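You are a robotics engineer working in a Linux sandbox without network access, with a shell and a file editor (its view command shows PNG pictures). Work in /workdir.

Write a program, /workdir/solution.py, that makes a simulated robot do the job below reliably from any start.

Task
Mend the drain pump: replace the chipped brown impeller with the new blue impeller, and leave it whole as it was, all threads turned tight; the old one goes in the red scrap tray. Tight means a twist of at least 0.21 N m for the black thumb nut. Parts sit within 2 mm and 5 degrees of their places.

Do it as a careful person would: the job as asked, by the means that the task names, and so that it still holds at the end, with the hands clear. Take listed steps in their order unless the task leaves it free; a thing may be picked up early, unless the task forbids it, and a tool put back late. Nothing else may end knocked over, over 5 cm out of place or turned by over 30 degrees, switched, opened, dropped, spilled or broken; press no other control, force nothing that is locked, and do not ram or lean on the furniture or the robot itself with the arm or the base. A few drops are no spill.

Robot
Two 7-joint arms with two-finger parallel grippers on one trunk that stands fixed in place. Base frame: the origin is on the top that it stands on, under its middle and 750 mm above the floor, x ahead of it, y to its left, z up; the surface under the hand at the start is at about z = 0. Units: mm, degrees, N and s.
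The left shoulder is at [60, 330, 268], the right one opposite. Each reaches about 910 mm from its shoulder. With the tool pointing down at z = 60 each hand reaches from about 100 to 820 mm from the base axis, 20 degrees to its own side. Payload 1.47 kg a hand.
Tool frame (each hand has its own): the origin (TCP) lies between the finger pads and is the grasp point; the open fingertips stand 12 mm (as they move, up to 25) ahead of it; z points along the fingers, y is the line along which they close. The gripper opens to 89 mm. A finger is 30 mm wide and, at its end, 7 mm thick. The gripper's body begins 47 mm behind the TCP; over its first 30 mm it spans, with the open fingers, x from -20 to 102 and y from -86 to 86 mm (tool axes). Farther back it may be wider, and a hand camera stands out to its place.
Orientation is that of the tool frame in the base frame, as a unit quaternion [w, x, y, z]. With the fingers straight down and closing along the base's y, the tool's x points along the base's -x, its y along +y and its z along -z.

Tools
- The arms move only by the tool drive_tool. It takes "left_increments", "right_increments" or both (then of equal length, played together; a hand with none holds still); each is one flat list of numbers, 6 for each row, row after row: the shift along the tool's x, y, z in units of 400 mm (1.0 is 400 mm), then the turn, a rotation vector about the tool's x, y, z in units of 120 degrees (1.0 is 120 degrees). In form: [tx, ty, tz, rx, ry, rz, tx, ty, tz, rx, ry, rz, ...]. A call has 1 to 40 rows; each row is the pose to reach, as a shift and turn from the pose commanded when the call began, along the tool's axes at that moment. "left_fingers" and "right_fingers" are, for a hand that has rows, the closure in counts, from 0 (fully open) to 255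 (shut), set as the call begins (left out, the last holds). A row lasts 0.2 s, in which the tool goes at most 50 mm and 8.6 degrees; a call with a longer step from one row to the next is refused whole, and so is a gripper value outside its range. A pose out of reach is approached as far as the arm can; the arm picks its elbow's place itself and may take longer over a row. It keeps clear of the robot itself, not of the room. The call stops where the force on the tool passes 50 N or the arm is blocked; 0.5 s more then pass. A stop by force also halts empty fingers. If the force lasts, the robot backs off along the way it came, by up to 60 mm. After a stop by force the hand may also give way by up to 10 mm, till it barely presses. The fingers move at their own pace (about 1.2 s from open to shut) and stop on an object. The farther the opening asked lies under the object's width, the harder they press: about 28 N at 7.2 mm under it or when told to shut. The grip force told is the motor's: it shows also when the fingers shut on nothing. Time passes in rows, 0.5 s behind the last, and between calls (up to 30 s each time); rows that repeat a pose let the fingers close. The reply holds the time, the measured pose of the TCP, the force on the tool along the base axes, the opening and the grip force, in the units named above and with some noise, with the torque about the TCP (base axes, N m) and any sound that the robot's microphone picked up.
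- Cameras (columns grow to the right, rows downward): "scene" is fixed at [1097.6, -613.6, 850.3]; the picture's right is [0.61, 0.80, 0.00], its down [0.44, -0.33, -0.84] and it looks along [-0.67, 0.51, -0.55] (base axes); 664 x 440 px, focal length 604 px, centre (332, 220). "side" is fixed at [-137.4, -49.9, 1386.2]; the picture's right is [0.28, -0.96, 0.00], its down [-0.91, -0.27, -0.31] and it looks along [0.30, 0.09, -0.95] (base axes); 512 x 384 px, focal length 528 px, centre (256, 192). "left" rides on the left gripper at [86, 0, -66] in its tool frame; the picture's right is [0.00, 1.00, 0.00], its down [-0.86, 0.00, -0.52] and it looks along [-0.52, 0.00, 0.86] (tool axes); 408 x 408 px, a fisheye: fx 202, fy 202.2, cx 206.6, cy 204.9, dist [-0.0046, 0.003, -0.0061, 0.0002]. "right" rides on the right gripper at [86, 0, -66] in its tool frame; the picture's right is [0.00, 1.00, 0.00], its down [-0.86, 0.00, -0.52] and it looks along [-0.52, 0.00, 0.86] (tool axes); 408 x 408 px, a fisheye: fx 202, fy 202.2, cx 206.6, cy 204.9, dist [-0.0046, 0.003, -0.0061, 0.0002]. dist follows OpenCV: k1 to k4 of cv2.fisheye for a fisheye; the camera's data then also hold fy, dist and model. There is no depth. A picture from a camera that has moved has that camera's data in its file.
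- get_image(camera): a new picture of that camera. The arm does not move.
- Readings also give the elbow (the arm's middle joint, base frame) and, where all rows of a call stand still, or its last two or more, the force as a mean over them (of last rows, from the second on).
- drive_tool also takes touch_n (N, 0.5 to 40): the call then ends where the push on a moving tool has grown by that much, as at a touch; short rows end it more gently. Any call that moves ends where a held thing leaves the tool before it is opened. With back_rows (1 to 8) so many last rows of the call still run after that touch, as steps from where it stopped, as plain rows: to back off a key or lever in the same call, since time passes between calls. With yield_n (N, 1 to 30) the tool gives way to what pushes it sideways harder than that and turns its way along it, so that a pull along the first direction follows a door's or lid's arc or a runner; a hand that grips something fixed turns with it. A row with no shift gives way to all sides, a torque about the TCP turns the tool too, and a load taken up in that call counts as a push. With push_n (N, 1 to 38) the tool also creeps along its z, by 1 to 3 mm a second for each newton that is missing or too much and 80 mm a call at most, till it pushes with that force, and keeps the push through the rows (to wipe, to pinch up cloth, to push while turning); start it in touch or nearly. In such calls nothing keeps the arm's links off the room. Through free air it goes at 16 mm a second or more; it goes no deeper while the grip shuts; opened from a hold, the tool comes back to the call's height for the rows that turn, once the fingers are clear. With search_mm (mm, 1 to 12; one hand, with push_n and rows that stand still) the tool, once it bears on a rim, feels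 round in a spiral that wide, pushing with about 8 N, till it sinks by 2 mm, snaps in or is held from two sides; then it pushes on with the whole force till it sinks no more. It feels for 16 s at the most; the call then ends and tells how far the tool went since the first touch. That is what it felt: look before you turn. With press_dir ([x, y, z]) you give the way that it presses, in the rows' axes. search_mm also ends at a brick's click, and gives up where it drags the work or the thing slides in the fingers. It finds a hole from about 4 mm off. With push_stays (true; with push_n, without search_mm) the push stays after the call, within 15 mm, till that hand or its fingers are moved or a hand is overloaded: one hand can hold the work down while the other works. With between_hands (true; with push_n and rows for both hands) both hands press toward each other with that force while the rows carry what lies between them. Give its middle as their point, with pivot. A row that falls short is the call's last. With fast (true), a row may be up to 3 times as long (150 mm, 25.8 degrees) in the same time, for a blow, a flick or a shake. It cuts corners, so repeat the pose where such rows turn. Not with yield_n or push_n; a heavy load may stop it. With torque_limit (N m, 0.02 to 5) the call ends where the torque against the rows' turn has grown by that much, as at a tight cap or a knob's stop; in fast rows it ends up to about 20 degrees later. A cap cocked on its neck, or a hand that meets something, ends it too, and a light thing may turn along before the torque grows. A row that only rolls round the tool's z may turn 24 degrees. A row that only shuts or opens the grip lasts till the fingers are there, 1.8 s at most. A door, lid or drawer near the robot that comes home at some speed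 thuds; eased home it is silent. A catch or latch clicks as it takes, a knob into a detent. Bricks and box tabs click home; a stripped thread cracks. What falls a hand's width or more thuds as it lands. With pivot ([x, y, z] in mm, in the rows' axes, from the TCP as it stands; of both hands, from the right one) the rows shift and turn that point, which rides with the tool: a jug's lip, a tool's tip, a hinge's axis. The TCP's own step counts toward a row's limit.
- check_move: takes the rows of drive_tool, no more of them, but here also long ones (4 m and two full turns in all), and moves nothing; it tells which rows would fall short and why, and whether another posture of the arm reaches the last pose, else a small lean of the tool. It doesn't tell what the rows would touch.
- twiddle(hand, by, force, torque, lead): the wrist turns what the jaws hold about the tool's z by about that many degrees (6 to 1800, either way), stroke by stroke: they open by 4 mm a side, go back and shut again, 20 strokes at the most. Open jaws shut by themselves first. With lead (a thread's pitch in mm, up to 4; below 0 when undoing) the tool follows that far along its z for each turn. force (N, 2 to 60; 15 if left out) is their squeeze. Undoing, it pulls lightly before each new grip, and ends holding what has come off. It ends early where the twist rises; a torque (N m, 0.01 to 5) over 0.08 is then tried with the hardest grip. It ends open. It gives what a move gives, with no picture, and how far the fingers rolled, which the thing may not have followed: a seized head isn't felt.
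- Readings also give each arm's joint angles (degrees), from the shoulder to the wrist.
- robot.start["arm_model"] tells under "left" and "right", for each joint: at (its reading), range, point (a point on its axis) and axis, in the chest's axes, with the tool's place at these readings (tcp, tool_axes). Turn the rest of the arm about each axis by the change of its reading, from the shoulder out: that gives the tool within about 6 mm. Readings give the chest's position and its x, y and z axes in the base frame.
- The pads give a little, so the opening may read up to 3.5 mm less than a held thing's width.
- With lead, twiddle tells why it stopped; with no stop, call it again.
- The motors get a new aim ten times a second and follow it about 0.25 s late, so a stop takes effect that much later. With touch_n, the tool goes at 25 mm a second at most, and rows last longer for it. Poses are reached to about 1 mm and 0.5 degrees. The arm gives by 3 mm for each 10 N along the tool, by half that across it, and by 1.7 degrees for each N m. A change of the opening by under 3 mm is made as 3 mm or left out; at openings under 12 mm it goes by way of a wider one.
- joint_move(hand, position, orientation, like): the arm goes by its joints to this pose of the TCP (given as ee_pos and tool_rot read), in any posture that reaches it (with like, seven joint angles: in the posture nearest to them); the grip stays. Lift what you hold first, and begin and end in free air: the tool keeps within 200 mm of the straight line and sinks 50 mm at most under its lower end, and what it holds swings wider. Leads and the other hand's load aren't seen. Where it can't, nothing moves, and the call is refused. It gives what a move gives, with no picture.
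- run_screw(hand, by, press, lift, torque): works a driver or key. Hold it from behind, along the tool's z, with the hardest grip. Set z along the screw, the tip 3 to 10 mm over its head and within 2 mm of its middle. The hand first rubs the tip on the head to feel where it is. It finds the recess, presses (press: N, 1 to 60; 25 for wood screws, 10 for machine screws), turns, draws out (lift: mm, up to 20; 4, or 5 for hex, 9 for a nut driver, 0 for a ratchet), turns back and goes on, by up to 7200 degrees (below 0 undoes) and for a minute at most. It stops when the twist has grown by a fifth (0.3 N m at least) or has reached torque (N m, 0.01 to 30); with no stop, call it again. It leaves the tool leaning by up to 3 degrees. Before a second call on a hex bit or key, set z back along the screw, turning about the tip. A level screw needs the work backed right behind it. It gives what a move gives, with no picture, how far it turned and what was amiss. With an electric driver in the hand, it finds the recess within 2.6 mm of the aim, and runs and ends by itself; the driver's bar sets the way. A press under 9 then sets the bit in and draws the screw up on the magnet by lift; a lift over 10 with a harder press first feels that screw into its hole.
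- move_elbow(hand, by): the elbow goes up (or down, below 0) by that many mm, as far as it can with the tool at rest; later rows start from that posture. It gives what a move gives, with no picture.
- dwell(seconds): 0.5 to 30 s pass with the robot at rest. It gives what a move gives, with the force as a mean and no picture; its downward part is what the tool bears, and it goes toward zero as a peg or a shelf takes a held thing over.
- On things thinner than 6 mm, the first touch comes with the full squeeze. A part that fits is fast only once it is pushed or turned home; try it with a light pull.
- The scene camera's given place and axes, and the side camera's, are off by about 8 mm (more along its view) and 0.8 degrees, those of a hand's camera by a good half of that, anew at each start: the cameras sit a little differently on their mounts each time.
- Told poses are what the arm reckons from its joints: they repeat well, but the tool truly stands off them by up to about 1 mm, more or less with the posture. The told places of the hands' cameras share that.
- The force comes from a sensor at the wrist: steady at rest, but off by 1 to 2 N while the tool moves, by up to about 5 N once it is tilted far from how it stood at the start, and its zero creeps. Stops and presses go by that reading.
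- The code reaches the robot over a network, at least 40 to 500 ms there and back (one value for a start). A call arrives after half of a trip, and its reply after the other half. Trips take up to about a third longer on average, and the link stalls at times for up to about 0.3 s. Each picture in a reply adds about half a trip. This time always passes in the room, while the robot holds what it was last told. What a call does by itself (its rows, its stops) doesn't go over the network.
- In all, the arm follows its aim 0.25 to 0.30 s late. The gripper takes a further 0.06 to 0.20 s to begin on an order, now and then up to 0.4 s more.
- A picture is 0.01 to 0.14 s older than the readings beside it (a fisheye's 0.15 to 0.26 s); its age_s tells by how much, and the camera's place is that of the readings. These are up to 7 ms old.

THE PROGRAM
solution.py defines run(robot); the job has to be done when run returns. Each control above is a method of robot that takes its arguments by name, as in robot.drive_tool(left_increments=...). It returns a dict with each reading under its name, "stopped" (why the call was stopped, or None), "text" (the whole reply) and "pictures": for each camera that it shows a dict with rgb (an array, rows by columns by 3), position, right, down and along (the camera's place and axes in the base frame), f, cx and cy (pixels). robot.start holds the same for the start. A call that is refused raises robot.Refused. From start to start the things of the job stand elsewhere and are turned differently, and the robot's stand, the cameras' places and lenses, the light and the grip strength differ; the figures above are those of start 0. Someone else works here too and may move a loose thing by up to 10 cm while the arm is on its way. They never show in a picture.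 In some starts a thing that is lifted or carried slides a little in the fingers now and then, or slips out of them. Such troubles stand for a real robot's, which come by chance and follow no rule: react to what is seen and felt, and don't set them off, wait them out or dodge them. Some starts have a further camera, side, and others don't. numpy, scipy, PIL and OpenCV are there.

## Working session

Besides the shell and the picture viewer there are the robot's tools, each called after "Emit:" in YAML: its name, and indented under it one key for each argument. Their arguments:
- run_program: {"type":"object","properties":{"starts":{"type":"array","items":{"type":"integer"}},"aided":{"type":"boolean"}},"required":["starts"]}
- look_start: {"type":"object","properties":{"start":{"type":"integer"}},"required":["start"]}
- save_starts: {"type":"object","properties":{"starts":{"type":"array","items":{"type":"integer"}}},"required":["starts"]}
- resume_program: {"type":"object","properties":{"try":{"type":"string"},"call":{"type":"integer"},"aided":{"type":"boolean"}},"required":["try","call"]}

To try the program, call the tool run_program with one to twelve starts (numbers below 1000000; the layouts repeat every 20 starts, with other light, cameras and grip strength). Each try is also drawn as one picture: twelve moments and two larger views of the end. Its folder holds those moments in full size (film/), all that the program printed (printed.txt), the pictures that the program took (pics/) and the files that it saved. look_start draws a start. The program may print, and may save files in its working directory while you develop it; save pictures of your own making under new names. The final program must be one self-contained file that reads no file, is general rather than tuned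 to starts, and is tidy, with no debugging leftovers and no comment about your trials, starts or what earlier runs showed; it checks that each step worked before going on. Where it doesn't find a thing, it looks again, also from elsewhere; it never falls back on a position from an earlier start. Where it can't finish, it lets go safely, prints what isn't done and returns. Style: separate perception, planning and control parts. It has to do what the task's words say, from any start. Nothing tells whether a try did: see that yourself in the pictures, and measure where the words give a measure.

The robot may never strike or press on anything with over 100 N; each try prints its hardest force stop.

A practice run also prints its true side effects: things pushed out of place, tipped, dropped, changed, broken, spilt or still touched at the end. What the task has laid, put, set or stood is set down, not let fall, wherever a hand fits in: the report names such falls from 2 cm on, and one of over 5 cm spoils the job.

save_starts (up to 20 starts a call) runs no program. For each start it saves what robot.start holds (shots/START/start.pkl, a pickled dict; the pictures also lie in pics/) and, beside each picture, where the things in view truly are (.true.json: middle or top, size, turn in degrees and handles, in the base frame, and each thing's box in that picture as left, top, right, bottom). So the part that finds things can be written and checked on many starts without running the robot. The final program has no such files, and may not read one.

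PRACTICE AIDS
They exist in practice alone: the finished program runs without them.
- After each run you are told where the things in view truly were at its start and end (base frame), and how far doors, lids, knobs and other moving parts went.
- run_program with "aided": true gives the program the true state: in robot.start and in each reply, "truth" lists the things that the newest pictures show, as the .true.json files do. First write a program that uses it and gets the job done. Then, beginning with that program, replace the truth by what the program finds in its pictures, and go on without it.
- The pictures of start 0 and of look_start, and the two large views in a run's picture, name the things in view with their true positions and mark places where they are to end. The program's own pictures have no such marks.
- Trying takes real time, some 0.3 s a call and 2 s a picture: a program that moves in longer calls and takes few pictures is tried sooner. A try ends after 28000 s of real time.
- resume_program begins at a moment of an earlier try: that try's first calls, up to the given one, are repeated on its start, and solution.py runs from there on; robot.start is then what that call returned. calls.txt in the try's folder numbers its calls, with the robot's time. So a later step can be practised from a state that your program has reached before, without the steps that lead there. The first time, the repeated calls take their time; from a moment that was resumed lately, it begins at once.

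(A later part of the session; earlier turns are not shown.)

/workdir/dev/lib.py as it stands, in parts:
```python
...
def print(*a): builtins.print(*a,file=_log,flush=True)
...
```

Emit:
run_program:
  starts: [0,4,8,14,22,25]
  aided: true

```text
start 0: the program ran to its end; ended at 934 s after 296 calls; force stops 2, the hardest at 54 N; side effects: none; picture: runs/009_start0/film.png
truly, at the start (base frame, mm): pump motor middle [260.0, -135.0, 59.0], turned -94.0 degrees; new blue impeller middle [274.0, 43.0, 18.0], turned 172.0 degrees; pump cover middle [246.0, -132.0, 98.0], turned -94.0 degrees; black thumb nut middle [263.0, -78.0, 114.0], turned -94.0 degrees; black thumb nut middle [256.0, -187.0, 114.0], turned -94.0 degrees; scrap top [259.0, 316.0, 4.0], turned -79.0 degrees; drain pump leaflet middle [560.0, 100.0, 133.0], turned -90.0 degrees; bagged beige trousers middle [352.0, -523.0, 29.0], turned -103.0 degrees; open laundry bag middle [365.0, -527.0, 21.0]; folded sarong middle [353.0, -524.0, 9.0], turned -103.0 degrees; perfume spray bottle middle [629.0, -257.0, 29.0], turned 173.0 degrees; pump parts board middle [258.0, 82.0, 4.0], turned -78.0 degrees; paper slip middle [624.0, -420.0, 1.0], its own corners [[616.0, -378.0, 0.0], [588.0, -443.0, 0.0], [632.0, -462.0, 0.0], [660.0, -398.0, 0.0]], 100% lying open; perfume bottle trigger middle [662.0, -188.0, 29.0], turned to -0.0 degrees (shut 0.0, open 16.0); folded sweater middle [811.0, -532.0, 129.0], turned -97.0 degrees; red scrap tray middle [259.0, 316.0, 15.0], turned -79.0 degrees
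truly, at the end (base frame, mm): pump motor middle [260.0, 286.0, 88.0], turned -94.0 degrees; new blue impeller middle [260.0, -135.0, 10.0], turned -84.0 degrees; pump cover middle [250.0, -133.0, 26.0], turned -93.0 degrees; black thumb nut middle [263.0, -79.0, 43.0], turned 77.0 degrees; black thumb nut middle [227.0, -211.0, 9.0], turned 141.0 degrees; chipped brown impeller middle [260.0, 285.0, 111.0], turned -91.0 degrees; scrap top [268.0, 320.0, 4.0], turned -78.0 degrees; pump parts board middle [258.0, 82.0, 4.0], turned -78.0 degrees; drain pump leaflet middle [560.0, 100.0, 133.0], turned -90.0 degrees; bagged beige trousers middle [352.0, -523.0, 29.0], turned -103.0 degrees; open laundry bag middle [365.0, -527.0, 21.0]; folded sarong middle [353.0, -524.0, 9.0], turned -103.0 degrees; red scrap tray middle [268.0, 320.0, 15.0], turned -78.0 degrees
truly, parts that move: perfume bottle trigger turns from 0 (shut) to 16 (open) degrees: -0 at the start, -0 to -0 on the way, -0 at the end

start 4: the program ran to its end; ended at 922 s after 277 calls; force stops 0; side effects: none; picture: runs/009_start4/film.png
truly, at the start (base frame, mm): pump motor middle [225.0, -263.0, 59.0], turned -98.0 degrees; new blue impeller middle [189.0, -5.0, 18.0], turned 91.0 degrees; pump cover middle [212.0, -258.0, 98.0], turned -98.0 degrees; black thumb nut middle [232.0, -206.0, 114.0], turned -98.0 degrees; black thumb nut middle [218.0, -315.0, 114.0], turned -98.0 degrees; chipped brown impeller middle [225.0, -263.0, 82.0], turned -98.0 degrees; scrap top [261.0, 214.0, 4.0], turned -85.0 degrees; drain pump leaflet middle [552.0, 69.0, 133.0], turned -94.0 degrees; bagged beige trousers middle [352.0, -573.0, 29.0], turned -103.0 degrees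; open laundry bag middle [365.0, -577.0, 21.0]; folded sarong middle [353.0, -574.0, 9.0], turned -103.0 degrees; pump parts board middle [279.0, 26.0, 4.0], turned -98.0 degrees; perfume bottle trigger middle [662.0, -238.0, 29.0], turned to -0.0 degrees (shut 0.0, open 16.0); paper slip middle [624.0, -470.0, 1.0], its own corners [[616.0, -429.0, 0.0], [588.0, -493.0, 0.0], [632.0, -512.0, 0.0], [660.0, -448.0, 0.0]], 100% lying open; red scrap tray middle [261.0, 214.0, 15.0], turned -85.0 degrees
truly, at the end (base frame, mm): pump motor middle [223.0, -261.0, 59.0], turned -99.0 degrees; new blue impeller middle [223.0, -261.0, 88.0], turned 171.0 degrees; pump cover middle [378.0, -250.0, 26.0], turned -97.0 degrees; black thumb nut middle [174.0, -159.0, 9.0], turned 139.0 degrees; black thumb nut middle [215.0, -312.0, 114.0], turned -13.0 degrees; chipped brown impeller middle [262.0, 215.0, 14.0], turned -98.0 degrees; scrap top [261.0, 214.0, 4.0], turned -85.0 degrees; pump parts board middle [279.0, 26.0, 4.0], turned -98.0 degrees; bagged beige trousers middle [352.0, -573.0, 29.0], turned -103.0 degrees; open laundry bag middle [366.0, -577.0, 21.0]; folded sarong middle [353.0, -574.0, 9.0], turned -103.0 degrees
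truly, parts that move: perfume bottle trigger turns from 0 (shut) to 16 (open) degrees: -0 at the start, -0 to -0 on the way, -0 at the end

start 8: the program ran to its end; ended at 934 s after 304 calls; force stops 6, the hardest at 91 N; side effects: dp scrap was pushed out of place; picture: runs/009_start8/film.png
truly, at the start (base frame, mm): pump motor middle [162.0, -151.0, 59.0], turned -141.0 degrees; new blue impeller middle [213.0, 33.0, 18.0], turned 53.0 degrees; pump cover middle [155.0, -139.0, 98.0], turned -141.0 degrees; black thumb nut middle [207.0, -115.0, 114.0], turned -141.0 degrees; black thumb nut middle [121.0, -184.0, 114.0], turned -141.0 degrees; chipped brown impeller middle [162.0, -151.0, 82.0], turned -141.0 degrees; scrap top [217.0, 294.0, 4.0], turned -87.0 degrees; drain pump leaflet middle [504.0, 97.0, 133.0], turned -88.0 degrees; bagged beige trousers middle [302.0, -523.0, 29.0], turned -103.0 degrees; open laundry bag middle [315.0, -527.0, 21.0]; folded sarong middle [303.0, -524.0, 9.0], turned -103.0 degrees; perfume bottle trigger middle [612.0, -188.0, 29.0], turned to -0.0 degrees (shut 0.0, open 16.0); pump parts board middle [235.0, 107.0, 4.0], turned -87.0 degrees; paper slip middle [574.0, -420.0, 1.0], its own corners [[566.0, -379.0, 0.0], [538.0, -443.0, 0.0], [582.0, -462.0, 0.0], [610.0, -398.0, 0.0]], 100% lying open; perfume spray bottle middle [579.0, -257.0, 29.0], turned 173.0 degrees; folded t-shirt middle [813.0, 172.0, 93.0], turned -87.0 degrees
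truly, at the end (base frame, mm): pump motor middle [149.0, -104.0, 87.0], turned -91.0 degrees; new blue impeller middle [209.0, -210.0, 10.0], turned 143.0 degrees; pump cover middle [323.0, -249.0, 26.0], turned -148.0 degrees; black thumb nut middle [102.0, -171.0, 44.0], turned -61.0 degrees; black thumb nut middle [294.0, -175.0, 17.0], turned 47.0 degrees; chipped brown impeller middle [149.0, -104.0, 110.0], turned -91.0 degrees; scrap top [151.0, -99.0, 4.0], turned -43.0 degrees; red scrap tray middle [151.0, -99.0, 15.0], turned -43.0 degrees; pump parts board middle [321.0, -114.0, 4.0], turned -11.0 degrees; bagged beige trousers middle [302.0, -523.0, 29.0], turned -103.0 degrees; open laundry bag middle [315.0, -527.0, 21.0]; folded sarong middle [303.0, -524.0, 9.0], turned -103.0 degrees; drain pump leaflet middle [510.0, 98.0, 133.0], turned -86.0 degrees
truly, parts that move: perfume bottle trigger turns from 0 (shut) to 16 (open) degrees: -0 at the start, -0 to -0 on the way, -0 at the end

start 14: the program ran to its end; ended at 843 s after 294 calls; force stops 2, the hardest at 67 N; side effects: none; picture: runs/009_start14/film.png
truly, at the start (base frame, mm): pump motor middle [355.0, -180.0, 59.0], turned -80.0 degrees; new blue impeller middle [227.0, 37.0, 18.0], turned -62.0 degrees; pump cover middle [341.0, -179.0, 98.0], turned -80.0 degrees; black thumb nut middle [345.0, -123.0, 114.0], turned -80.0 degrees; black thumb nut middle [364.0, -231.0, 114.0], turned -80.0 degrees; scrap top [266.0, 230.0, 4.0], turned -71.0 degrees; drain pump leaflet middle [562.0, 71.0, 133.0], turned -91.0 degrees; pump parts board middle [299.0, 32.0, 4.0], turned -93.0 degrees; red scrap tray middle [266.0, 230.0, 15.0], turned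 -71.0 degrees; perfume spray bottle middle [629.0, -307.0, 29.0], turned 173.0 degrees; bagged beige trousers middle [352.0, -573.0, 29.0], turned -103.0 degrees; open laundry bag middle [365.0, -577.0, 21.0]; folded sarong middle [353.0, -574.0, 9.0], turned -103.0 degrees
truly, at the end (base frame, mm): pump motor middle [277.0, 224.0, 89.0], turned -79.0 degrees; new blue impeller middle [353.0, -180.0, 10.0], turned -76.0 degrees; pump cover middle [337.0, -175.0, 26.0], turned -83.0 degrees; black thumb nut middle [343.0, -125.0, 43.0], turned 156.0 degrees; black thumb nut middle [435.0, -193.0, 9.0], turned -10.0 degrees; chipped brown impeller middle [277.0, 224.0, 112.0], turned -80.0 degrees; scrap top [276.0, 226.0, 4.0], turned -70.0 degrees; pump parts board middle [300.0, 32.0, 4.0], turned -93.0 degrees; drain pump leaflet middle [562.0, 71.0, 133.0], turned -91.0 degrees; bagged beige trousers middle [352.0, -573.0, 29.0], turned -103.0 degrees; open laundry bag middle [365.0, -577.0, 21.0]; perfume bottle trigger middle [662.0, -238.0, 29.0], turned to -0.0 degrees (shut 0.0, open 16.0); perfume spray bottle middle [629.0, -307.0, 29.0], turned 173.0 degrees; folded sarong middle [353.0, -574.0, 9.0], turned -103.0 degrees; red scrap tray middle [276.0, 226.0, 15.0], turned -70.0 degrees
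truly, parts that move: perfume bottle trigger turns from 0 (shut) to 16 (open) degrees: -0 at the start, -0 to -0 on the way, -0 at the end

start 22: the program ran to its end; ended at 1083 s after 280 calls; force stops 0; side effects: none; picture: runs/009_start22/film.png
truly, at the start (base frame, mm): pump motor middle [288.0, -138.0, 59.0], turned -45.0 degrees; new blue impeller middle [334.0, 47.0, 18.0], turned -136.0 degrees; pump cover middle [276.0, -146.0, 98.0], turned -45.0 degrees; black thumb nut middle [247.0, -97.0, 114.0], turned -45.0 degrees; black thumb nut middle [325.0, -175.0, 114.0], turned -45.0 degrees; chipped brown impeller middle [288.0, -138.0, 82.0], turned -45.0 degrees; scrap top [256.0, 318.0, 4.0], turned -88.0 degrees; drain pump leaflet middle [546.0, 103.0, 133.0], turned -87.0 degrees; perfume spray bottle middle [629.0, -257.0, 29.0], turned 173.0 degrees; bagged beige trousers middle [352.0, -523.0, 29.0], turned -103.0 degrees; open laundry bag middle [365.0, -527.0, 21.0]; folded sarong middle [353.0, -524.0, 9.0], turned -103.0 degrees; pump parts board middle [302.0, 93.0, 4.0], turned -100.0 degrees; perfume bottle trigger middle [662.0, -188.0, 29.0], turned to -0.0 degrees (shut 0.0, open 16.0); paper slip middle [624.0, -420.0, 1.0], its own corners [[616.0, -379.0, 0.0], [588.0, -443.0, 0.0], [632.0, -462.0, 0.0], [660.0, -398.0, 0.0]], 100% lying open
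truly, at the end (base frame, mm): pump motor middle [287.0, -137.0, 59.0], turned -46.0 degrees; new blue impeller middle [287.0, -137.0, 82.0], turned -135.0 degrees; pump cover middle [275.0, -144.0, 98.0], turned -46.0 degrees; black thumb nut middle [246.0, -95.0, 114.0], turned -3.0 degrees; black thumb nut middle [323.0, -174.0, 114.0], turned 16.0 degrees; chipped brown impeller middle [256.0, 317.0, 14.0], turned -45.0 degrees; scrap top [256.0, 318.0, 4.0], turned -88.0 degrees; pump parts board middle [302.0, 93.0, 4.0], turned -100.0 degrees; drain pump leaflet middle [546.0, 103.0, 133.0], turned -87.0 degrees; bagged beige trousers middle [352.0, -523.0, 29.0], turned -103.0 degrees; open laundry bag middle [365.0, -527.0, 21.0]; folded sarong middle [353.0, -524.0, 9.0], turned -103.0 degrees; perfume spray bottle middle [629.0, -257.0, 29.0], turned 173.0 degrees; perfume bottle trigger middle [662.0, -188.0, 29.0], turned to -0.0 degrees (shut 0.0, open 16.0); red scrap tray middle [256.0, 318.0, 15.0], turned -88.0 degrees
truly, parts that move: perfume bottle trigger turns from 0 (shut) to 16 (open) degrees: -0 at the start, -0 to -0 on the way, -0 at the end

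start 25: the program ran to its end; ended at 798 s after 295 calls; force stops 1, the hardest at 99 N; side effects: none; picture: runs/009_start25/film.png
truly, at the start (base frame, mm): pump motor middle [246.0, -156.0, 59.0], turned -26.0 degrees; new blue impeller middle [292.0, 130.0, 18.0], turned -112.0 degrees; pump cover middle [238.0, -167.0, 98.0], turned -26.0 degrees; black thumb nut middle [194.0, -131.0, 114.0], turned -26.0 degrees; black thumb nut middle [293.0, -179.0, 114.0], turned -26.0 degrees; chipped brown impeller middle [246.0, -156.0, 82.0], turned -26.0 degrees; scrap top [317.0, 304.0, 4.0], turned -107.0 degrees; pump parts board middle [348.0, 104.0, 4.0], turned -85.0 degrees; drain pump leaflet middle [597.0, 123.0, 133.0], turned -94.0 degrees; red scrap tray middle [317.0, 304.0, 15.0], turned -107.0 degrees; bagged beige trousers middle [402.0, -523.0, 29.0], turned -103.0 degrees; open laundry bag middle [415.0, -527.0, 21.0]; folded sarong middle [403.0, -524.0, 9.0], turned -103.0 degrees
truly, at the end (base frame, mm): pump motor middle [225.0, 328.0, 78.0], turned -17.0 degrees; new blue impeller middle [260.0, -99.0, 10.0], turned -132.0 degrees; pump cover middle [237.0, -169.0, 26.0], turned -25.0 degrees; black thumb nut middle [128.0, 64.0, 13.0], turned -179.0 degrees; black thumb nut middle [271.0, -178.0, 34.0], turned 153.0 degrees; chipped brown impeller middle [236.0, 351.0, 102.0], turned 62.0 degrees; scrap top [317.0, 304.0, 4.0], turned -107.0 degrees; pump parts board middle [348.0, 104.0, 4.0], turned -85.0 degrees; bagged beige trousers middle [402.0, -523.0, 29.0], turned -103.0 degrees; open laundry bag middle [415.0, -527.0, 21.0]; folded sarong middle [403.0, -524.0, 9.0], turned -103.0 degrees
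truly, parts that move: perfume bottle trigger turns from 0 (shut) to 16 (open) degrees: -0 at the start, -0 to -0 on the way, -0 at the end
```

```bash
cd /workdir; cat runs/009_start0/log.txt | sed "s/\.0\b//g; s/, /,/g" | cut -c1-700; tail -n 3 runs/009_*/printed.txt
```

```text
park [ 326.03907776 -754.58619611  346.56577573]
[108.3,-20.4,-162.9,70.1,-2.5,105,2] [120.8,-467,525] 
atnut #18 t 36.8 w37 [263,-78.6,134.1] yaw -170 tilt 0.1 0.1 F [0.2,0.2,0.1] T [-0.03,0.02,0] op 42 0.1 J7 74.2 
[250,-100]
fingers rolled: -800 | strokes: 5
 #19 t 100.8 w193 [263.7,-76.6,136.2] yaw -89.9 tilt 0.1 1.1 F [0,0,-0.5] T [0,-0.01,0.01] op 40.8 0.1 J7 153.9 
fingers rolled: -720 | strokes: 5
 #20 t 163.9 w328 [263.4,-77.5,137.9] yaw -89.7 tilt -0.4 0.2 F [0.2,0.2,-0.2] T [-0.03,0.03,-0.01] op 38.9 0.1 J7 155 
fingers rolled: -720 | strokes: 5 | stopped: it has come off its thread and is still held
 #21 t 224.7 w453 [263.1,-78.5,145.5] yaw -89.9 tilt -0.2 -0.6 F [0.1,0.1,-0.4] T [-0.03,0.01,0] op 25.9 27.8 J7 155.6 it has come off its thread and is still held
lift ck thumb nut [263,-78,151] -22 0; ck thumb nut [256,-187,114] -94 0
 #25 t 226.8 w460 [263,-77.9,170.5] yaw -89.9 tilt -0.2 -0.6 F [0.2,0.1,-0.4] T [-0.02,0.02,0] op 25.6 13.1 J7 154.5 
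low ck thumb nut [182,128,36] -22 0; ck thumb nut [256,-187,114] -94 0
touch #30 t 236.8 w474 [181.7,127.2,35.9] yaw -89.8 tilt -0.2 -0.6 F [0.4,0.1,-0.1] T [-0.01,0.04,0] op 25.6 27.6 J7 137.8 stopped in row 12 (left hand): the force on the tool changed
atnut #39 t 250.2 w488 [256.4,-186.8,134.1] yaw -169.8 tilt -0 0.1 F [0.5,-0.2,-0.1] T [0.02,0.06,0] op 40.8 0 J7 87.6 
[290,-90]
fingers rolled: -790 | strokes: 5
 #40 t 313.1 w643 [256.5,-187.4,136.2] yaw -100.5 tilt 0.4 0.5 F [0.2,0,-0.2] T [-0.02,0.04,0] op 40.8 0.2 J7 150.8 
fingers rolled: -730 | strokes: 5
 #41 t 376.8 w778 [256.1,-186.9,138.1] yaw -89.8 tilt -0.5 -0.2 F [0.7,0.2,-0.2] T [-0.03,0.09,-0.01] op 38.9 0 J7 160.8 
fingers rolled: -720 | strokes: 5 | stopped: it has come off its thread and is still held
 #42 t 436.5 w868 [256.5,-187.2,145.3] yaw -89.7 tilt 0.2 -0.2 F [0.5,0.3,-0.9] T [-0.06,0.05,-0.01] op 25.6 27.7 J7 161.2 it has come off its thread and is still held
lift ck thumb nut [182,127,17] -22 0; ck thumb nut [257,-187,151] -22 1
 #46 t 438.7 w873 [256.7,-187,170.4] yaw -89.7 tilt 0.2 -0.2 F [0.3,0.4,-1.1] T [-0.06,0.04,-0.01] op 25.6 28 J7 161 
low ck thumb nut [182,127,17] -22 0; ck thumb nut [194,68,36] -22 1
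touch #51 t 449.5 w885 [194.6,68,33.1] yaw -89.7 tilt 0.2 -0.2 F [0.4,0.2,0.2] T [-0.04,0.09,-0.01] op 25.6 27.6 J7 152.8 stopped in row 13 (left hand): the force on the tool changed
CALL nuts off 57
closed #65 t 473.6 w905 [259,-134.4,134.7] yaw -93.9 tilt -0.1 -0.1 F [0.4,0.1,-0.9] T [-0.04,0.05,-0.01] op 28.8 27.8 J7 150.7 
coverlift 136.6:[0.4,0.2,-1.5] 138.3:[0.1,0.1,-1.5] 141:[0.5,0.2,-1.8] 142.7:[0.3,0.2,-1.7] 144.4:[0.4,0.2,-1.6] 146.1:[0.4,0.2,-1.4]
coverlift 158.9:[0.4,0.2,-1.4] 170.6:[0.4,0,-1.8] 182.3:[0.5,0.2,-1.5] 194.7:[0.4,0.1,-1.3]
 pump motor [260,-135,59] -94 0; lue impeller [274,43,18] 172 0; pump cover [246,-132,158] -94 0; ck thumb nut [182,127,17] -22 0; ck thumb nut [194,68,17] -22 0; own impeller [260,-135,82] -94 0
low pump cover [411,-247,47] -94 0
touch #83 t 505.2 w941 [424.7,-250,62.7] yaw -93.9 tilt -0.1 -0.1 F [-0.1,0.6,-0.4] T [-0.08,0.01,-0.02] op 28.8 28.2 J7 139 stopped in row 13 (left hand): the force on the tool changed
CALL cover off 93
atold #96 t 531 w960 [259.5,-133.9,99.5] yaw -94.2 tilt -0.2 0 F [0.3,0.3,-0.9] T [-0.07,0.04,0] op 60 0 J7 151.6 
closed #97 t 533.3 w962 [259.6,-133.9,99.9] yaw -94.2 tilt -0.2 0 F [1.2,2.6,-0.1] T [-0.07,0.02,-0.03] op 45.6 27 J7 151.6 
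oldlift 99.9:[2.2,1.9,-2.5] 99.9:[2.7,0.9,-4.8] 99.9:[3.5,-1.2,-8.5] 100:[4.1,-2.4,-10.6] 100:[2.7,-1.9,-12.9] 101.6:[-0.2,0.6,-16.7] 103.2:[0.4,0.2,-17.7] 104.4:[0.4,0.1,-18] 106.2:[0.5,0.2,-18.2] 107.3:[0.4,0.2,-18.2] 109.1:[0.4,0.2,-18.2] 110:[0.4,0.4,-18.2] 111.9:[0.2,0.2,-18.2] 113.5:[0.3,0.3,-18.4]
 pump motor [258,-134,71] -94 3; lue impeller [274,43,18] 172 0; pump cover [411,-247,26] -94 0; ck thumb nut [182,127,17] -22 0; ck thumb nut [194,68,17] -22 0; own impeller [259,-134,95] -94 0
low own impeller [266,316,112] -93 1
touch #122 t 569.7 w1009 [265.4,317.6,127.9] yaw -93.8 tilt -0.7 -0.3 F [-0.5,0.5,-15.1] T [-0.03,0.09,0] op 45.6 26.8 J7 113.6 stopped in row 2 (left hand): the force on the tool changed 
CALL old out 132
closed #140 t 604.2 w1034 [273.4,43.2,35.1] yaw 172.1 tilt 0.2 -0 F [0.2,0,-0.3] T [-0.02,0,0] op 45.6 26.9 J7 62.6 
 pump motor [260,286,88] -94 1; lue impeller [260,-135,107] -94 0; pump cover [411,-247,26] -94 0; ck thumb nut [182,127,17] -22 0; ck thumb nut [194,68,17] -22 0
 #148 t 614.3 w1046 [260,-135.4,124.2] yaw -93.7 tilt 0.4 0.1 F [0.4,0.2,-0.7] T [-0.05,0.05,0] op 45.6 27.7 J7 137.7 
CALL blue over 148
bluein 122.8:[0.1,0,-0.6] 122:[0.3,0,-0.7] 120:[0.1,0.1,-0.9] 119.1:[0.2,0.1,-0.9] 116.5:[0.2,0.1,-0.7] 115.4:[0.4,0.1,-0.8] 114.3:[0.3,0.2,-0.7] 112:[0.5,0,-0.8] 111.1:[0.2,0,-0.9] 109:[0.2,-0.2,-0.8] 107.9:[0.2,-0.2,-0.8] 107:[0.2,0.1,-0.8] 104.7:[0.4,0,-0.6] 103.6:[0.3,0,-0.7] 101.3:[0.2,0.1,-0.4] 100.5:[0.2,0.1,-0.4] 99.5:[0.2,0.1,-0.6] 97.4:[0.1,0.2,-0.5] 96.2:[0.2,0.2,-0.4] 94.3:[0,0.2,-0.5] 93.3:[0,0.2,-0.5]
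 pump motor [260,286,88] -94 1; lue impeller [260,-134,76] -94 0; pump cover [411,-247,26] -94 0; ck thumb nut [182,127,17] -22 0; ck thumb nut [194,68,17] -22 0
the left tool went since the first touch: [-0.1,0.1,-1.4] | stops so far: 2,the hardest at 54 N
 #171 t 671.6 w1102 [260.1,-134.8,25.6] yaw -93.2 tilt -0.2 0.1 F [-1.9,-1.2,6.7] T [0.09,0.15,0.06] op 45.6 26.8 J7 131.1 
blue released pump motor [260,286,88] -94 1; lue impeller [261,-134,10] -93 0; pump cover [411,-247,26] -94 0; ck thumb nut [182,127,17] -22 0; ck thumb nut [194,68,17] -22 0
closed #183 t 695.3 w1121 [425.1,-249.5,56.5] yaw -94.6 tilt 0.8 -0 F [0.2,-0.1,-0.3] T [-0.07,0.02,-0.02] op 28.8 28.2 J7 126.5 
 pump motor [260,286,88] -94 1; lue impeller [261,-134,10] -93 0; pump cover [246,-133,154] -93 1; ck thumb nut [182,127,17] -22 0; ck thumb nut [194,68,17] -22 0
CALL cover over 191
coverin 182.1:[0.3,0.1,-1.2] 180.6:[0.4,0,-1.3] 178.3:[0.4,0.1,-1.1] 176:[0.3,0.1,-1.3] 174:[0.4,0.2,-1.3] 172.3:[0.3,-0.1,-1.1] 170.2:[0.4,-0.1,-1.1] 168.1:[0.4,0.2,-1] 165.9:[0.5,-0.1,-1.2] 164.6:[0.6,0,-1.3] 162.4:[0.2,-0.1,-1.1] 160.1:[0.3,0,-1] 158.3:[0.4,0,-1.1] 156.1:[0.4,0.1,-1.2] 154.2:[0.5,0,-1] 151.9:[0.5,0.1,-0.9] 150:[0.3,0.3,-1] 147.9:[0.2,0.3,-1.1] 146:[0.3,0,-1] 143.8:[0.3,0,-1.1] 142.1:[0.2,0.1,-1.2] 140.1:[0.3,-0.2,-1.1] 137.8:[0.6,-0.1,-1] 136.4:[0.4,0.1,-1.3] 134.1:[0.3,-0.2,-1.2] 132:[0.5,-0.1,-1.1] 129.7:[0.6,0,-1.1] 128.3:[0.5,0,-1.2]
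 pump motor [260,286,88] -94 1; lue impeller [261,-134,10] -93 0; pump cover [246,-134,98] -93 1; ck thumb nut [182,127,17] -22 0; ck thumb nut [194,68,17] -22 0
the left tool went since the first touch: [3.8,1,-4] | stops so far: 2,the hardest at 54 N
 #221 t 774.9 w1218 [264,-134.5,52.5] yaw -94.6 tilt -0.1 0.2 F [-0.2,2.6,5.8] T [0.01,-0.05,0.03] op 28.8 28 J7 127.2 
cover released pump motor [260,286,88] -94 1; lue impeller [260,-135,10] -84 0; pump cover [250,-133,26] -93 0; ck thumb nut [182,127,17] -22 0; ck thumb nut [194,68,17] -22 0
closed #231 t 792.6 w1233 [181.8,127.5,33.3] yaw -170.2 tilt 0 -0.1 F [-0.1,0.5,1.4] T [0.02,0.04,-0.01] op 27.1 28.1 J7 111.5 
 ck thumb nut [263,-78,133] -17 0; ck thumb nut [194,68,17] -22 0
CALL nut over 239
nutin 148.2:[0.5,0.1,-0.8] 147.3:[0.5,0,-0.9] 146.1:[0.4,0.1,-1] 144.9:[0.4,0,-1.1] 143.9:[0.3,0,-0.9] 143.5:[0.2,0.1,-1.1] 142.3:[0.1,0,-1.1] 141.2:[0.4,0.1,-1] 140.2:[0.2,0,-0.9] 139.2:[0.4,0,-1] 138.3:[0.3,-0.4,-1.1] 136.9:[0.3,-0.2,-0.9] 136:[0.4,-0.1,-0.8] 135:[0.2,-0.1,-1.1] 133.7:[0.1,0,-0.8] 133.8:[0.1,0.2,-0.8]
stops so far: 2,the hardest at 54 N | fingers rolled: 280 | strokes: 2 | stopped: the grip shut on nothing
 #256 t 850.9 w1308 [263,-78.9,129.3] yaw 89.8 tilt 0 0 F [0,0,-0.7] T [-0.01,-0.03,0] op 0 22.4 J7 3.5 the grip shut on nothing
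 pump motor [260,286,88] -94 1; lue impeller [260,-135,10] -84 0; pump cover [250,-133,26] -93 0; ck thumb nut [263,-79,43] 77 0; ck thumb nut [194,68,17] -22 0
closed #266 t 868 w1327 [193.9,68.7,35.7] yaw -170.2 tilt -0 0.2 F [-0.1,0,-0.6] T [0.01,-0.03,0] op 27.1 28.2 J7 92.1 
 ck thumb nut [263,-79,43] 77 0; ck thumb nut [256,-186,132] -21 0
CALL nut over 274
nutin 149.5:[0.2,0.1,-0.9] 148.6:[0,-0.1,-0.9] 147.3:[0.1,-0.2,-0.8] 146.4:[0.1,-0.1,-0.7] 145.2:[0.4,0,-0.7] 144.3:[0.4,0.1,-0.9] 143.2:[0.6,0.1,-0.6] 143.3:[0.6,0,-0.7] 141.7:[0.4,0.1,-0.7] 140.6:[0.2,0.1,-0.7] 139.4:[0.3,0.1,-0.6] 138.5:[0.3,0.1,-0.5] 137.1:[0.2,0.1,-0.6] 136:[0.2,-0.1,-0.6] 135:[0.2,0,-0.8] 134.1:[0.2,0,-0.7]
stops so far: 2,the hardest at 54 N | fingers rolled: 230 | strokes: 2 | stopped: the grip shut on nothing
 #291 t 926.5 w1414 [256.9,-185.9,132] yaw 140.1 tilt 0.1 0.1 F [0,0.1,-0.7] T [-0.02,-0.03,-0.01] op 0 22.8 J7 22 the grip shut on nothing
 pump motor [260,286,88] -94 1; lue impeller [260,-135,10] -84 0; pump cover [250,-133,26] -93 0; ck thumb nut [263,-79,43] 77 0; ck thumb nut [227,-211,9] 141 180; own impeller [260,285,111] -91 2
==> runs/009_start0/printed.txt <==

==> runs/009_start14/printed.txt <==

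==> runs/009_start22/printed.txt <==

==> runs/009_start25/printed.txt <==

==> runs/009_start4/printed.txt <==

==> runs/009_start8/printed.txt <==
```

```bash
cd /workdir
for s in 22 4; do echo == $s; sed -n '/^closed.*op 2[89]/,$p' runs/009_start$s/log.txt | grep -v '^low\|^touch\|^coverlift' | sed "s/\.0\b//g; s/, /,/g; s/pump //g; s/ck thumb //g; s/ J7 [-0-9.]*//" | python3 -c "
import sys,re
for l in sys.stdin:
    if l.split(' ')[0] in('oldlift','bluein','coverin','nutin'):
        w=l.split(); out=[w[0]]
        for x in w[1:]:
            m=re.match(r'([\d.]+):\[(.*)\]',x)
            if not m: out.append(x); continue
            F=[float(v) for v in m.group(2).split(',')]
            out.append(x if max(abs(F[0]),abs(F[1]))>1.2 or F[2]>0.4 or F[2]<-2.2 else m.group(1).split('.')[0])
        print(' '.join(out))
    else: print(l.strip()[:260])
"; done
```

```text
== 22
closed #65 t 462.4 w900 [287.2,-136.8,133.1] yaw 135 tilt 0 0.1 F [0.1,-0.1,0.4] T [0.05,0.03,-0.01] op 28.8 27.6
motor [288,-138,59] -45 0; lue impeller [334,47,18] -136 0; cover [277,-145,158] -45 0; nut [228,45,17] 13 0; nut [238,103,17] 34 0; own impeller [288,-138,82] -45 0
CALL cover off 93
atold #96 t 508.6 w948 [286.8,-137.7,99] yaw 135.2 tilt 0.1 -0 F [0.1,-0.1,0] T [0,0.02,0] op 60 0.1
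closed #97 t 510.5 w950 [286.9,-137.5,99] yaw 135.2 tilt 0.1 -0 F [0.1,0,0.3] T [-0.01,0,-0.01] op 45.6 27.4
oldlift 99:[0.4,-0.9,-2.5] 99:[1.2,-2.5,-6.8] 99.4:[1.3,-2.8,-8] 100.4:[2,-3.5,-9.2] 102:[2.3,-2.3,-9.1] 103.3:[2.2,-2.4,-9.3] 105:[2.2,-2.4,-9.3] 107.5:[1.8,-1.2,-7.1] 111.9:[0,0.7,-2.3] 114 114 116 118 119
motor [288,-138,59] -45 0; lue impeller [334,47,18] -136 0; cover [443,-257,26] -45 0; nut [228,45,17] 13 0; nut [238,103,17] 34 0; own impeller [288,-138,102] -45 0
CALL old out 132
closed #140 t 571.1 w1012 [333.1,46.5,35.6] yaw 133.9 tilt 0.1 -0.2 F [0,-0.3,0.3] T [0.04,0.01,0] op 45.6 26.9
motor [288,-138,59] -45 0; lue impeller [288,-138,107] -134 0; cover [443,-257,26] -45 0; nut [228,45,17] 13 0; nut [238,103,17] 34 0; own impeller [256,317,14] -45 0
#148 t 581.1 w1022 [287.4,-138,124.9] yaw 135 tilt -0 -0.1 F [0.1,-0.1,-0.1] T [0.01,0.01,0] op 45.6 26.8
CALL blue over 148
bluein 123 121 120 118 116 115 114 112.7:[-1.9,1.1,1.4] 112.7:[-1.4,0.9,2.5] 111:[-1.7,1.3,3.5] 110.6:[-2.4,2.5,6.3] 109.5:[-2.5,3.1,7] 108.6:[-2.8,3.6,7.6] 108.4:[-3.8,3.7,10.3] 107.1:[-3.7,3.9,10.4] 106.4:[-4,4.3,11.4] None
motor [288,-138,59] -45 0; lue impeller [288,-138,88] -134 0; cover [443,-257,26] -45 0; nut [228,45,17] 13 0; nut [238,103,17] 34 0; own impeller [256,317,14] -45 0
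the left tool went since the first touch: [-0.4,0.7,-7.3] | stopped in row 5 (left hand): it sank and bears again,or is held from two sides; the commanded pose is now the measured one
#166 t 614.4 w1058 [287.1,-137.4,99] yaw 135.3 tilt -2.2 -1.6 F [-1,0.7,0.3] T [-0.04,-0.08,-0.01] op 45.6 26.9 stopped in row 5 (left hand): it sank and bears again,or is
blue released motor [288,-138,59] -45 0; lue impeller [288,-138,82] -134 0; cover [443,-257,26] -45 0; nut [228,45,17] 13 0; nut [238,103,17] 34 0; own impeller [256,317,14] -45 0
closed #178 t 628.5 w1071 [455.2,-248.3,61.5] yaw 135 tilt 0.2 0.2 F [-0.7,0.3,1.5] T [-0.01,0.11,-0.03] op 28.8 28.3
motor [288,-138,59] -45 0; lue impeller [288,-138,82] -134 0; cover [277,-146,148] -45 0; nut [228,45,17] 13 0; nut [238,103,17] 34 0; own impeller [256,317,14] -45 0
CALL cover over 186
coverin 181 180 177 175 173 172 170 168 165 163 162 160.2:[-1.4,0.2,-0.4] 157 156 154 151 149 148.2:[-1.3,0.5,-0.6] 146 143 142 139 137 136 133.7:[-2.3,0.3,-0.2] 133.6:[-1.3,1,3.1] 133.6:[-2.2,2.5,7.1] 133.6:[-3.6,4.5,11.3] None
motor [288,-138,59] -45 0; lue impeller [288,-138,82] -134 0; cover [277,-146,98] -45 0; nut [228,45,17] 13 0; nut [238,103,17] 34 0; own impeller [256,317,14] -45 0
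the left tool went since the first touch: [-2.1,1.9,-1.7]
#216 t 693.3 w1162 [285.6,-136.4,132] yaw 134.7 tilt -1 -1.9 F [0.1,-0.7,7.7] T [0.03,0.13,0.1] op 28.8 27.8
cover released motor [287,-137,59] -46 0; lue impeller [287,-138,82] -135 0; cover [275,-144,98] -46 0; nut [228,45,17] 13 0; nut [238,103,17] 34 0; own impeller [256,317,14] -45 0
closed #226 t 707 w1175 [228,48,33.6] yaw -170.2 tilt 0.7 -0.1 F [-0.2,-0.5,0.1] T [0.07,0,-0.01] op 28 28.4
nut [247,-97,132] 14 1; nut [238,103,17] 34 0
CALL nut over 234
nutin 149 147 146 145 144 143 142.9:[-0.1,-0.5,1] 142.8:[-0.5,0.4,2.7] 142.7:[-0.9,1.6,4.9] None
fingers rolled: 1130 | strokes: 7
#244 t 792.3 w1277 [245.9,-96.3,134.3] yaw -39.8 tilt -0.3 -0 F [-0.2,-0.3,0.1] T [0.05,-0.02,0] op 41.6 0.2
fingers rolled: 900 | strokes: 6
#245 t 853.9 w1394 [246,-96.1,131.6] yaw -40.1 tilt -0.3 0.8 F [-0.4,-0.2,0.1] T [0.02,-0.06,0] op 41.6 0.1
fingers rolled: 158 | strokes: 3 | stopped: the twist at the wrist rose to the torque asked for
#246 t 879.9 w1443 [246.9,-95.4,131.4] yaw 19.3 tilt -0.1 0.5 F [-0.2,-0.2,0.4] T [0.03,-0.04,0] op 42 0.1 the twist at the wrist rose to the torque asked for
motor [287,-137,59] -46 0; lue impeller [287,-137,82] -135 0; cover [275,-144,98] -46 0; nut [246,-96,114] -3 0; nut [238,103,17] 34 0; own impeller [256,317,14] -45 0
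closed #256 t 895.6 w1461 [237.5,103.3,36.2] yaw -169.7 tilt -0.1 0.1 F [-0.1,-0.2,0.6] T [0.03,0,-0.01] op 26 27.7
nut [246,-96,114] -3 0; nut [327,-175,131] 34 0
CALL nut over 264
nutin 149 148 146 146.2:[-0.1,-0.5,1] 146.1:[-0.5,0.1,2.9] 146.1:[-1,0.7,4.6] 146.1:[-1.5,1.1,6.3] None
the left tool went since the first touch: [-4.2,1.1,-6.1] | stopped in row 5 (left hand): it sank and bears again,or is held from two sides; the commanded pose is now the measured one
#272 t 920.4 w1519 [321.9,-174.5,140] yaw -169.7 tilt -0.3 -0 F [-0.1,-0.8,1.5] T [0.05,-0.06,0.01] op 26 27.8 stopped in row 5 (left hand): it sank and bears again,or is
fingers rolled: 1120 | strokes: 7
#273 t 985.5 w1657 [322.2,-174.1,137.7] yaw -30.5 tilt 0.1 0.1 F [-0.4,-0.4,0.2] T [0.05,-0.06,-0.01] op 39.2 0
fingers rolled: 890 | strokes: 6
#274 t 1050.4 w1778 [322.7,-174.4,136] yaw -11.3 tilt 0.1 0.1 F [0.1,-0.7,0.3] T [0.09,0.01,-0.01] op 39.2 0
fingers rolled: 154 | strokes: 3 | stopped: the twist at the wrist rose to the torque asked for
#275 t 1075.9 w1819 [323.5,-173.9,135.5] yaw 38.8 tilt 0.4 -0.1 F [-0.1,-0.7,0.4] T [0.08,-0.02,-0.02] op 39.2 0.1 the twist at the wrist rose to the torque asked for
motor [287,-137,59] -46 0; lue impeller [287,-137,82] -135 0; cover [275,-144,98] -46 0; nut [246,-95,114] -3 0; nut [323,-174,114] 16 0; own impeller [256,317,14] -45 0
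== 4
closed #65 t 454.8 w900 [224.9,-262.7,133.6] yaw -98.1 tilt -0 -0.2 F [0,0.1,0.1] T [-0.02,0.01,-0.01] op 28.8 26.5
motor [225,-263,59] -98 0; lue impeller [189,-5,18] 91 0; cover [212,-259,158] -98 0; nut [223,94,17] -21 0; nut [270,-34,17] -21 0; own impeller [225,-263,82] -98 0
CALL cover off 93
atold #96 t 500.4 w949 [223.9,-263.3,98.2] yaw -98 tilt -0.2 0.2 F [0.3,-0.3,-0.3] T [0.04,0.05,0] op 60 0
closed #97 t 502.5 w952 [224.8,-263.5,99] yaw -98 tilt -0.3 0 F [1.7,-3.2,-0.3] T [0.04,0.01,-0.01] op 45.6 25.9
oldlift 99:[2.1,-4.2,-2] 99.1:[2.7,-5.7,-4.9] 99.1:[2.1,-4.5,-5.9] 99.4:[2,-5.4,-8.4] 99.4:[1.9,-4.7,-9.2] 99.8:[0.8,-3.2,-10.8] 118.4:[0.6,-0.8,2.2] 118.4:[0.5,2.2,13] 118.4:[0.9,0.6,10.1] 118.4:[1.2,-0.1,8.5] 118.4:[1.3,-1.8,5.6] 118.4:[1.2,-1.4,4.7] 115:[-2,-0.8,-3.6] 119
motor [223,-261,59] -98 0; lue impeller [189,-5,18] 91 0; cover [377,-246,26] -98 0; nut [223,94,17] -21 0; nut [270,-34,17] -21 0; own impeller [225,-262,99] -98 1
CALL old out 132
closed #140 t 555.8 w1022 [188.5,-5.6,33.9] yaw -179 tilt -0.1 0.1 F [0.4,0,0.1] T [0.02,0.07,0] op 45.6 26.3
motor [223,-261,59] -98 0; lue impeller [224,-263,108] 172 0; cover [377,-246,26] -98 0; nut [223,94,17] -21 0; nut [270,-34,17] -21 0; own impeller [262,215,14] -98 0
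#148 t 563.4 w1031 [224.8,-262.7,124.4] yaw -97.9 tilt 0 0 F [0.4,-0.3,-0.9] T [0.03,0.07,-0.01] op 45.6 26.6
CALL blue over 148
bluein 122 120 119 118 116 115 113 113.5:[0.1,1.9,3.1] 113.5:[-0.5,2.9,5.1] 113.4:[-0.9,3.6,6.7] 113.4:[-1.6,5.6,10.2] 113.3:[-2,6.4,11.7] None
motor [223,-261,59] -98 0; lue impeller [224,-263,97] 172 0; cover [377,-246,26] -98 0; nut [223,94,17] -21 0; nut [270,-34,17] -21 0; own impeller [262,215,14] -98 0
the left tool went since the first touch: [-1.3,2.3,-8.7] | stopped in row 5 (left hand): it sank and bears again,or is held from two sides; the commanded pose is now the measured one
#162 t 581.9 w1049 [223.5,-260.6,104.5] yaw -98.1 tilt -2.5 -1 F [0.5,-0.9,0] T [0,0.02,-0.02] op 45.6 26.4 stopped in row 5 (left hand): it sank and bears again,or is
blue released motor [223,-261,59] -98 0; lue impeller [223,-261,88] 172 3; cover [377,-246,26] -98 0; nut [223,94,17] -21 0; nut [270,-34,17] -21 0; own impeller [262,215,14] -98 0
closed #174 t 598.7 w1062 [390.9,-249.4,61.9] yaw -97.9 tilt 0.1 0.1 F [0.1,-0.4,-0.4] T [0.08,0.01,0] op 28.8 26.9
motor [223,-261,59] -98 0; lue impeller [223,-261,88] 172 3; cover [378,-250,26] -97 0; nut [223,94,17] -21 0; nut [270,-34,17] -21 0; own impeller [262,215,14] -98 0
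CALL cover over 182
coverin 181 179 177 175 173 171 169 167 165 163 161 159 157 155 153 151 149 147 145 143 141 139 137 135 133 131 129 127
motor [223,-261,59] -98 0; lue impeller [223,-261,88] 172 3; cover [378,-250,26] -97 0; nut [223,94,17] -21 0; nut [270,-34,17] -21 0; own impeller [262,215,14] -98 0
the left tool went since the first touch: [0,-0.3,-0.1]
#212 t 660.5 w1123 [225.4,-263.8,121.5] yaw -98.1 tilt -0.4 -0.4 F [2.1,2,8.6] T [0.14,0.04,-0.01] op 0 21.9
cover released motor [223,-261,59] -98 0; lue impeller [223,-261,88] 172 1; cover [378,-250,26] -97 0; nut [223,94,17] -21 0; nut [270,-34,17] -21 0; own impeller [262,215,14] -98 0
closed #222 t 673.6 w1135 [220.8,93.9,32.9] yaw -169.8 tilt -0 0.1 F [0.2,-0.2,3.3] T [0.06,0.02,-0.01] op 26.8 27.6
nut [234,-206,133] -15 0; nut [270,-34,17] -21 0
CALL nut over 230
nutin 148 148 146 145 144 143 143 143:[0.1,0.2,2.2] 143:[-0.1,1.1,3.8] 143:[-0.2,1.6,5.8] None
fingers rolled: 240 | strokes: 2 | stopped: the grip shut on nothing
#241 t 715.4 w1186 [231.5,-204.2,142.2] yaw 130.1 tilt -0.1 -0.2 F [-0.3,-0.4,2.4] T [0.02,0.1,0] op 0 21 the grip shut on nothing
motor [223,-261,59] -98 0; lue impeller [223,-261,88] 172 1; cover [378,-250,26] -97 0; nut [174,-159,9] 138 7; nut [270,-34,17] -21 0; own impeller [262,215,14] -98 0
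closed #251 t 727.3 w1198 [270.5,-32.8,34.8] yaw -170.1 tilt -0.2 -0 F [0.3,-0.2,0] T [0.05,0.05,0.01] op 26.8 27.5
nut [174,-159,9] 138 7; nut [217,-316,132] -20 0
CALL nut over 259
nutin 149 148 147 146 145 145 144.9:[0.7,-0.8,1.4] 144.9:[0.2,0.7,3.5] 144.9:[-0.1,1.3,5] None
the left tool went since the first touch: [-0.6,4.1,-6.3] | stopped in row 5 (left hand): it sank and bears again,or is held from two sides; the commanded pose is now the measured one
#269 t 752.5 w1231 [217.6,-311.3,138.4] yaw -169.8 tilt -0.6 0.4 F [0.8,-1.2,0.7] T [0,0.07,0] op 25.6 27.4 stopped in row 5 (left hand): it sank and bears again,or is
fingers rolled: 1040 | strokes: 7
#270 t 818 w1324 [215.3,-312.3,136] yaw 49.9 tilt 0.2 0.5 F [0.7,-0.1,-0.3] T [0.01,0.1,0] op 38.8 0
fingers rolled: 900 | strokes: 6
#271 t 881.2 w1424 [215,-312.8,133.9] yaw 49.5 tilt 0 0.3 F [0.5,-0.2,-0.2] T [0.01,0.08,0] op 38.8 0
fingers rolled: 213 | strokes: 4 | stopped: the twist at the wrist rose to the torque asked for
#272 t 916.2 w1484 [215.6,-311.7,133.1] yaw -126.1 tilt 0.5 0.1 F [0.6,-0.1,-0.4] T [-0.01,0.09,0] op 38.8 0 the twist at the wrist rose to the torque asked for
motor [223,-261,59] -99 0; lue impeller [223,-261,88] 171 1; cover [378,-250,26] -97 0; nut [174,-159,9] 139 7; nut [215,-312,114] -13 0; own impeller [262,215,14] -98 0
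```

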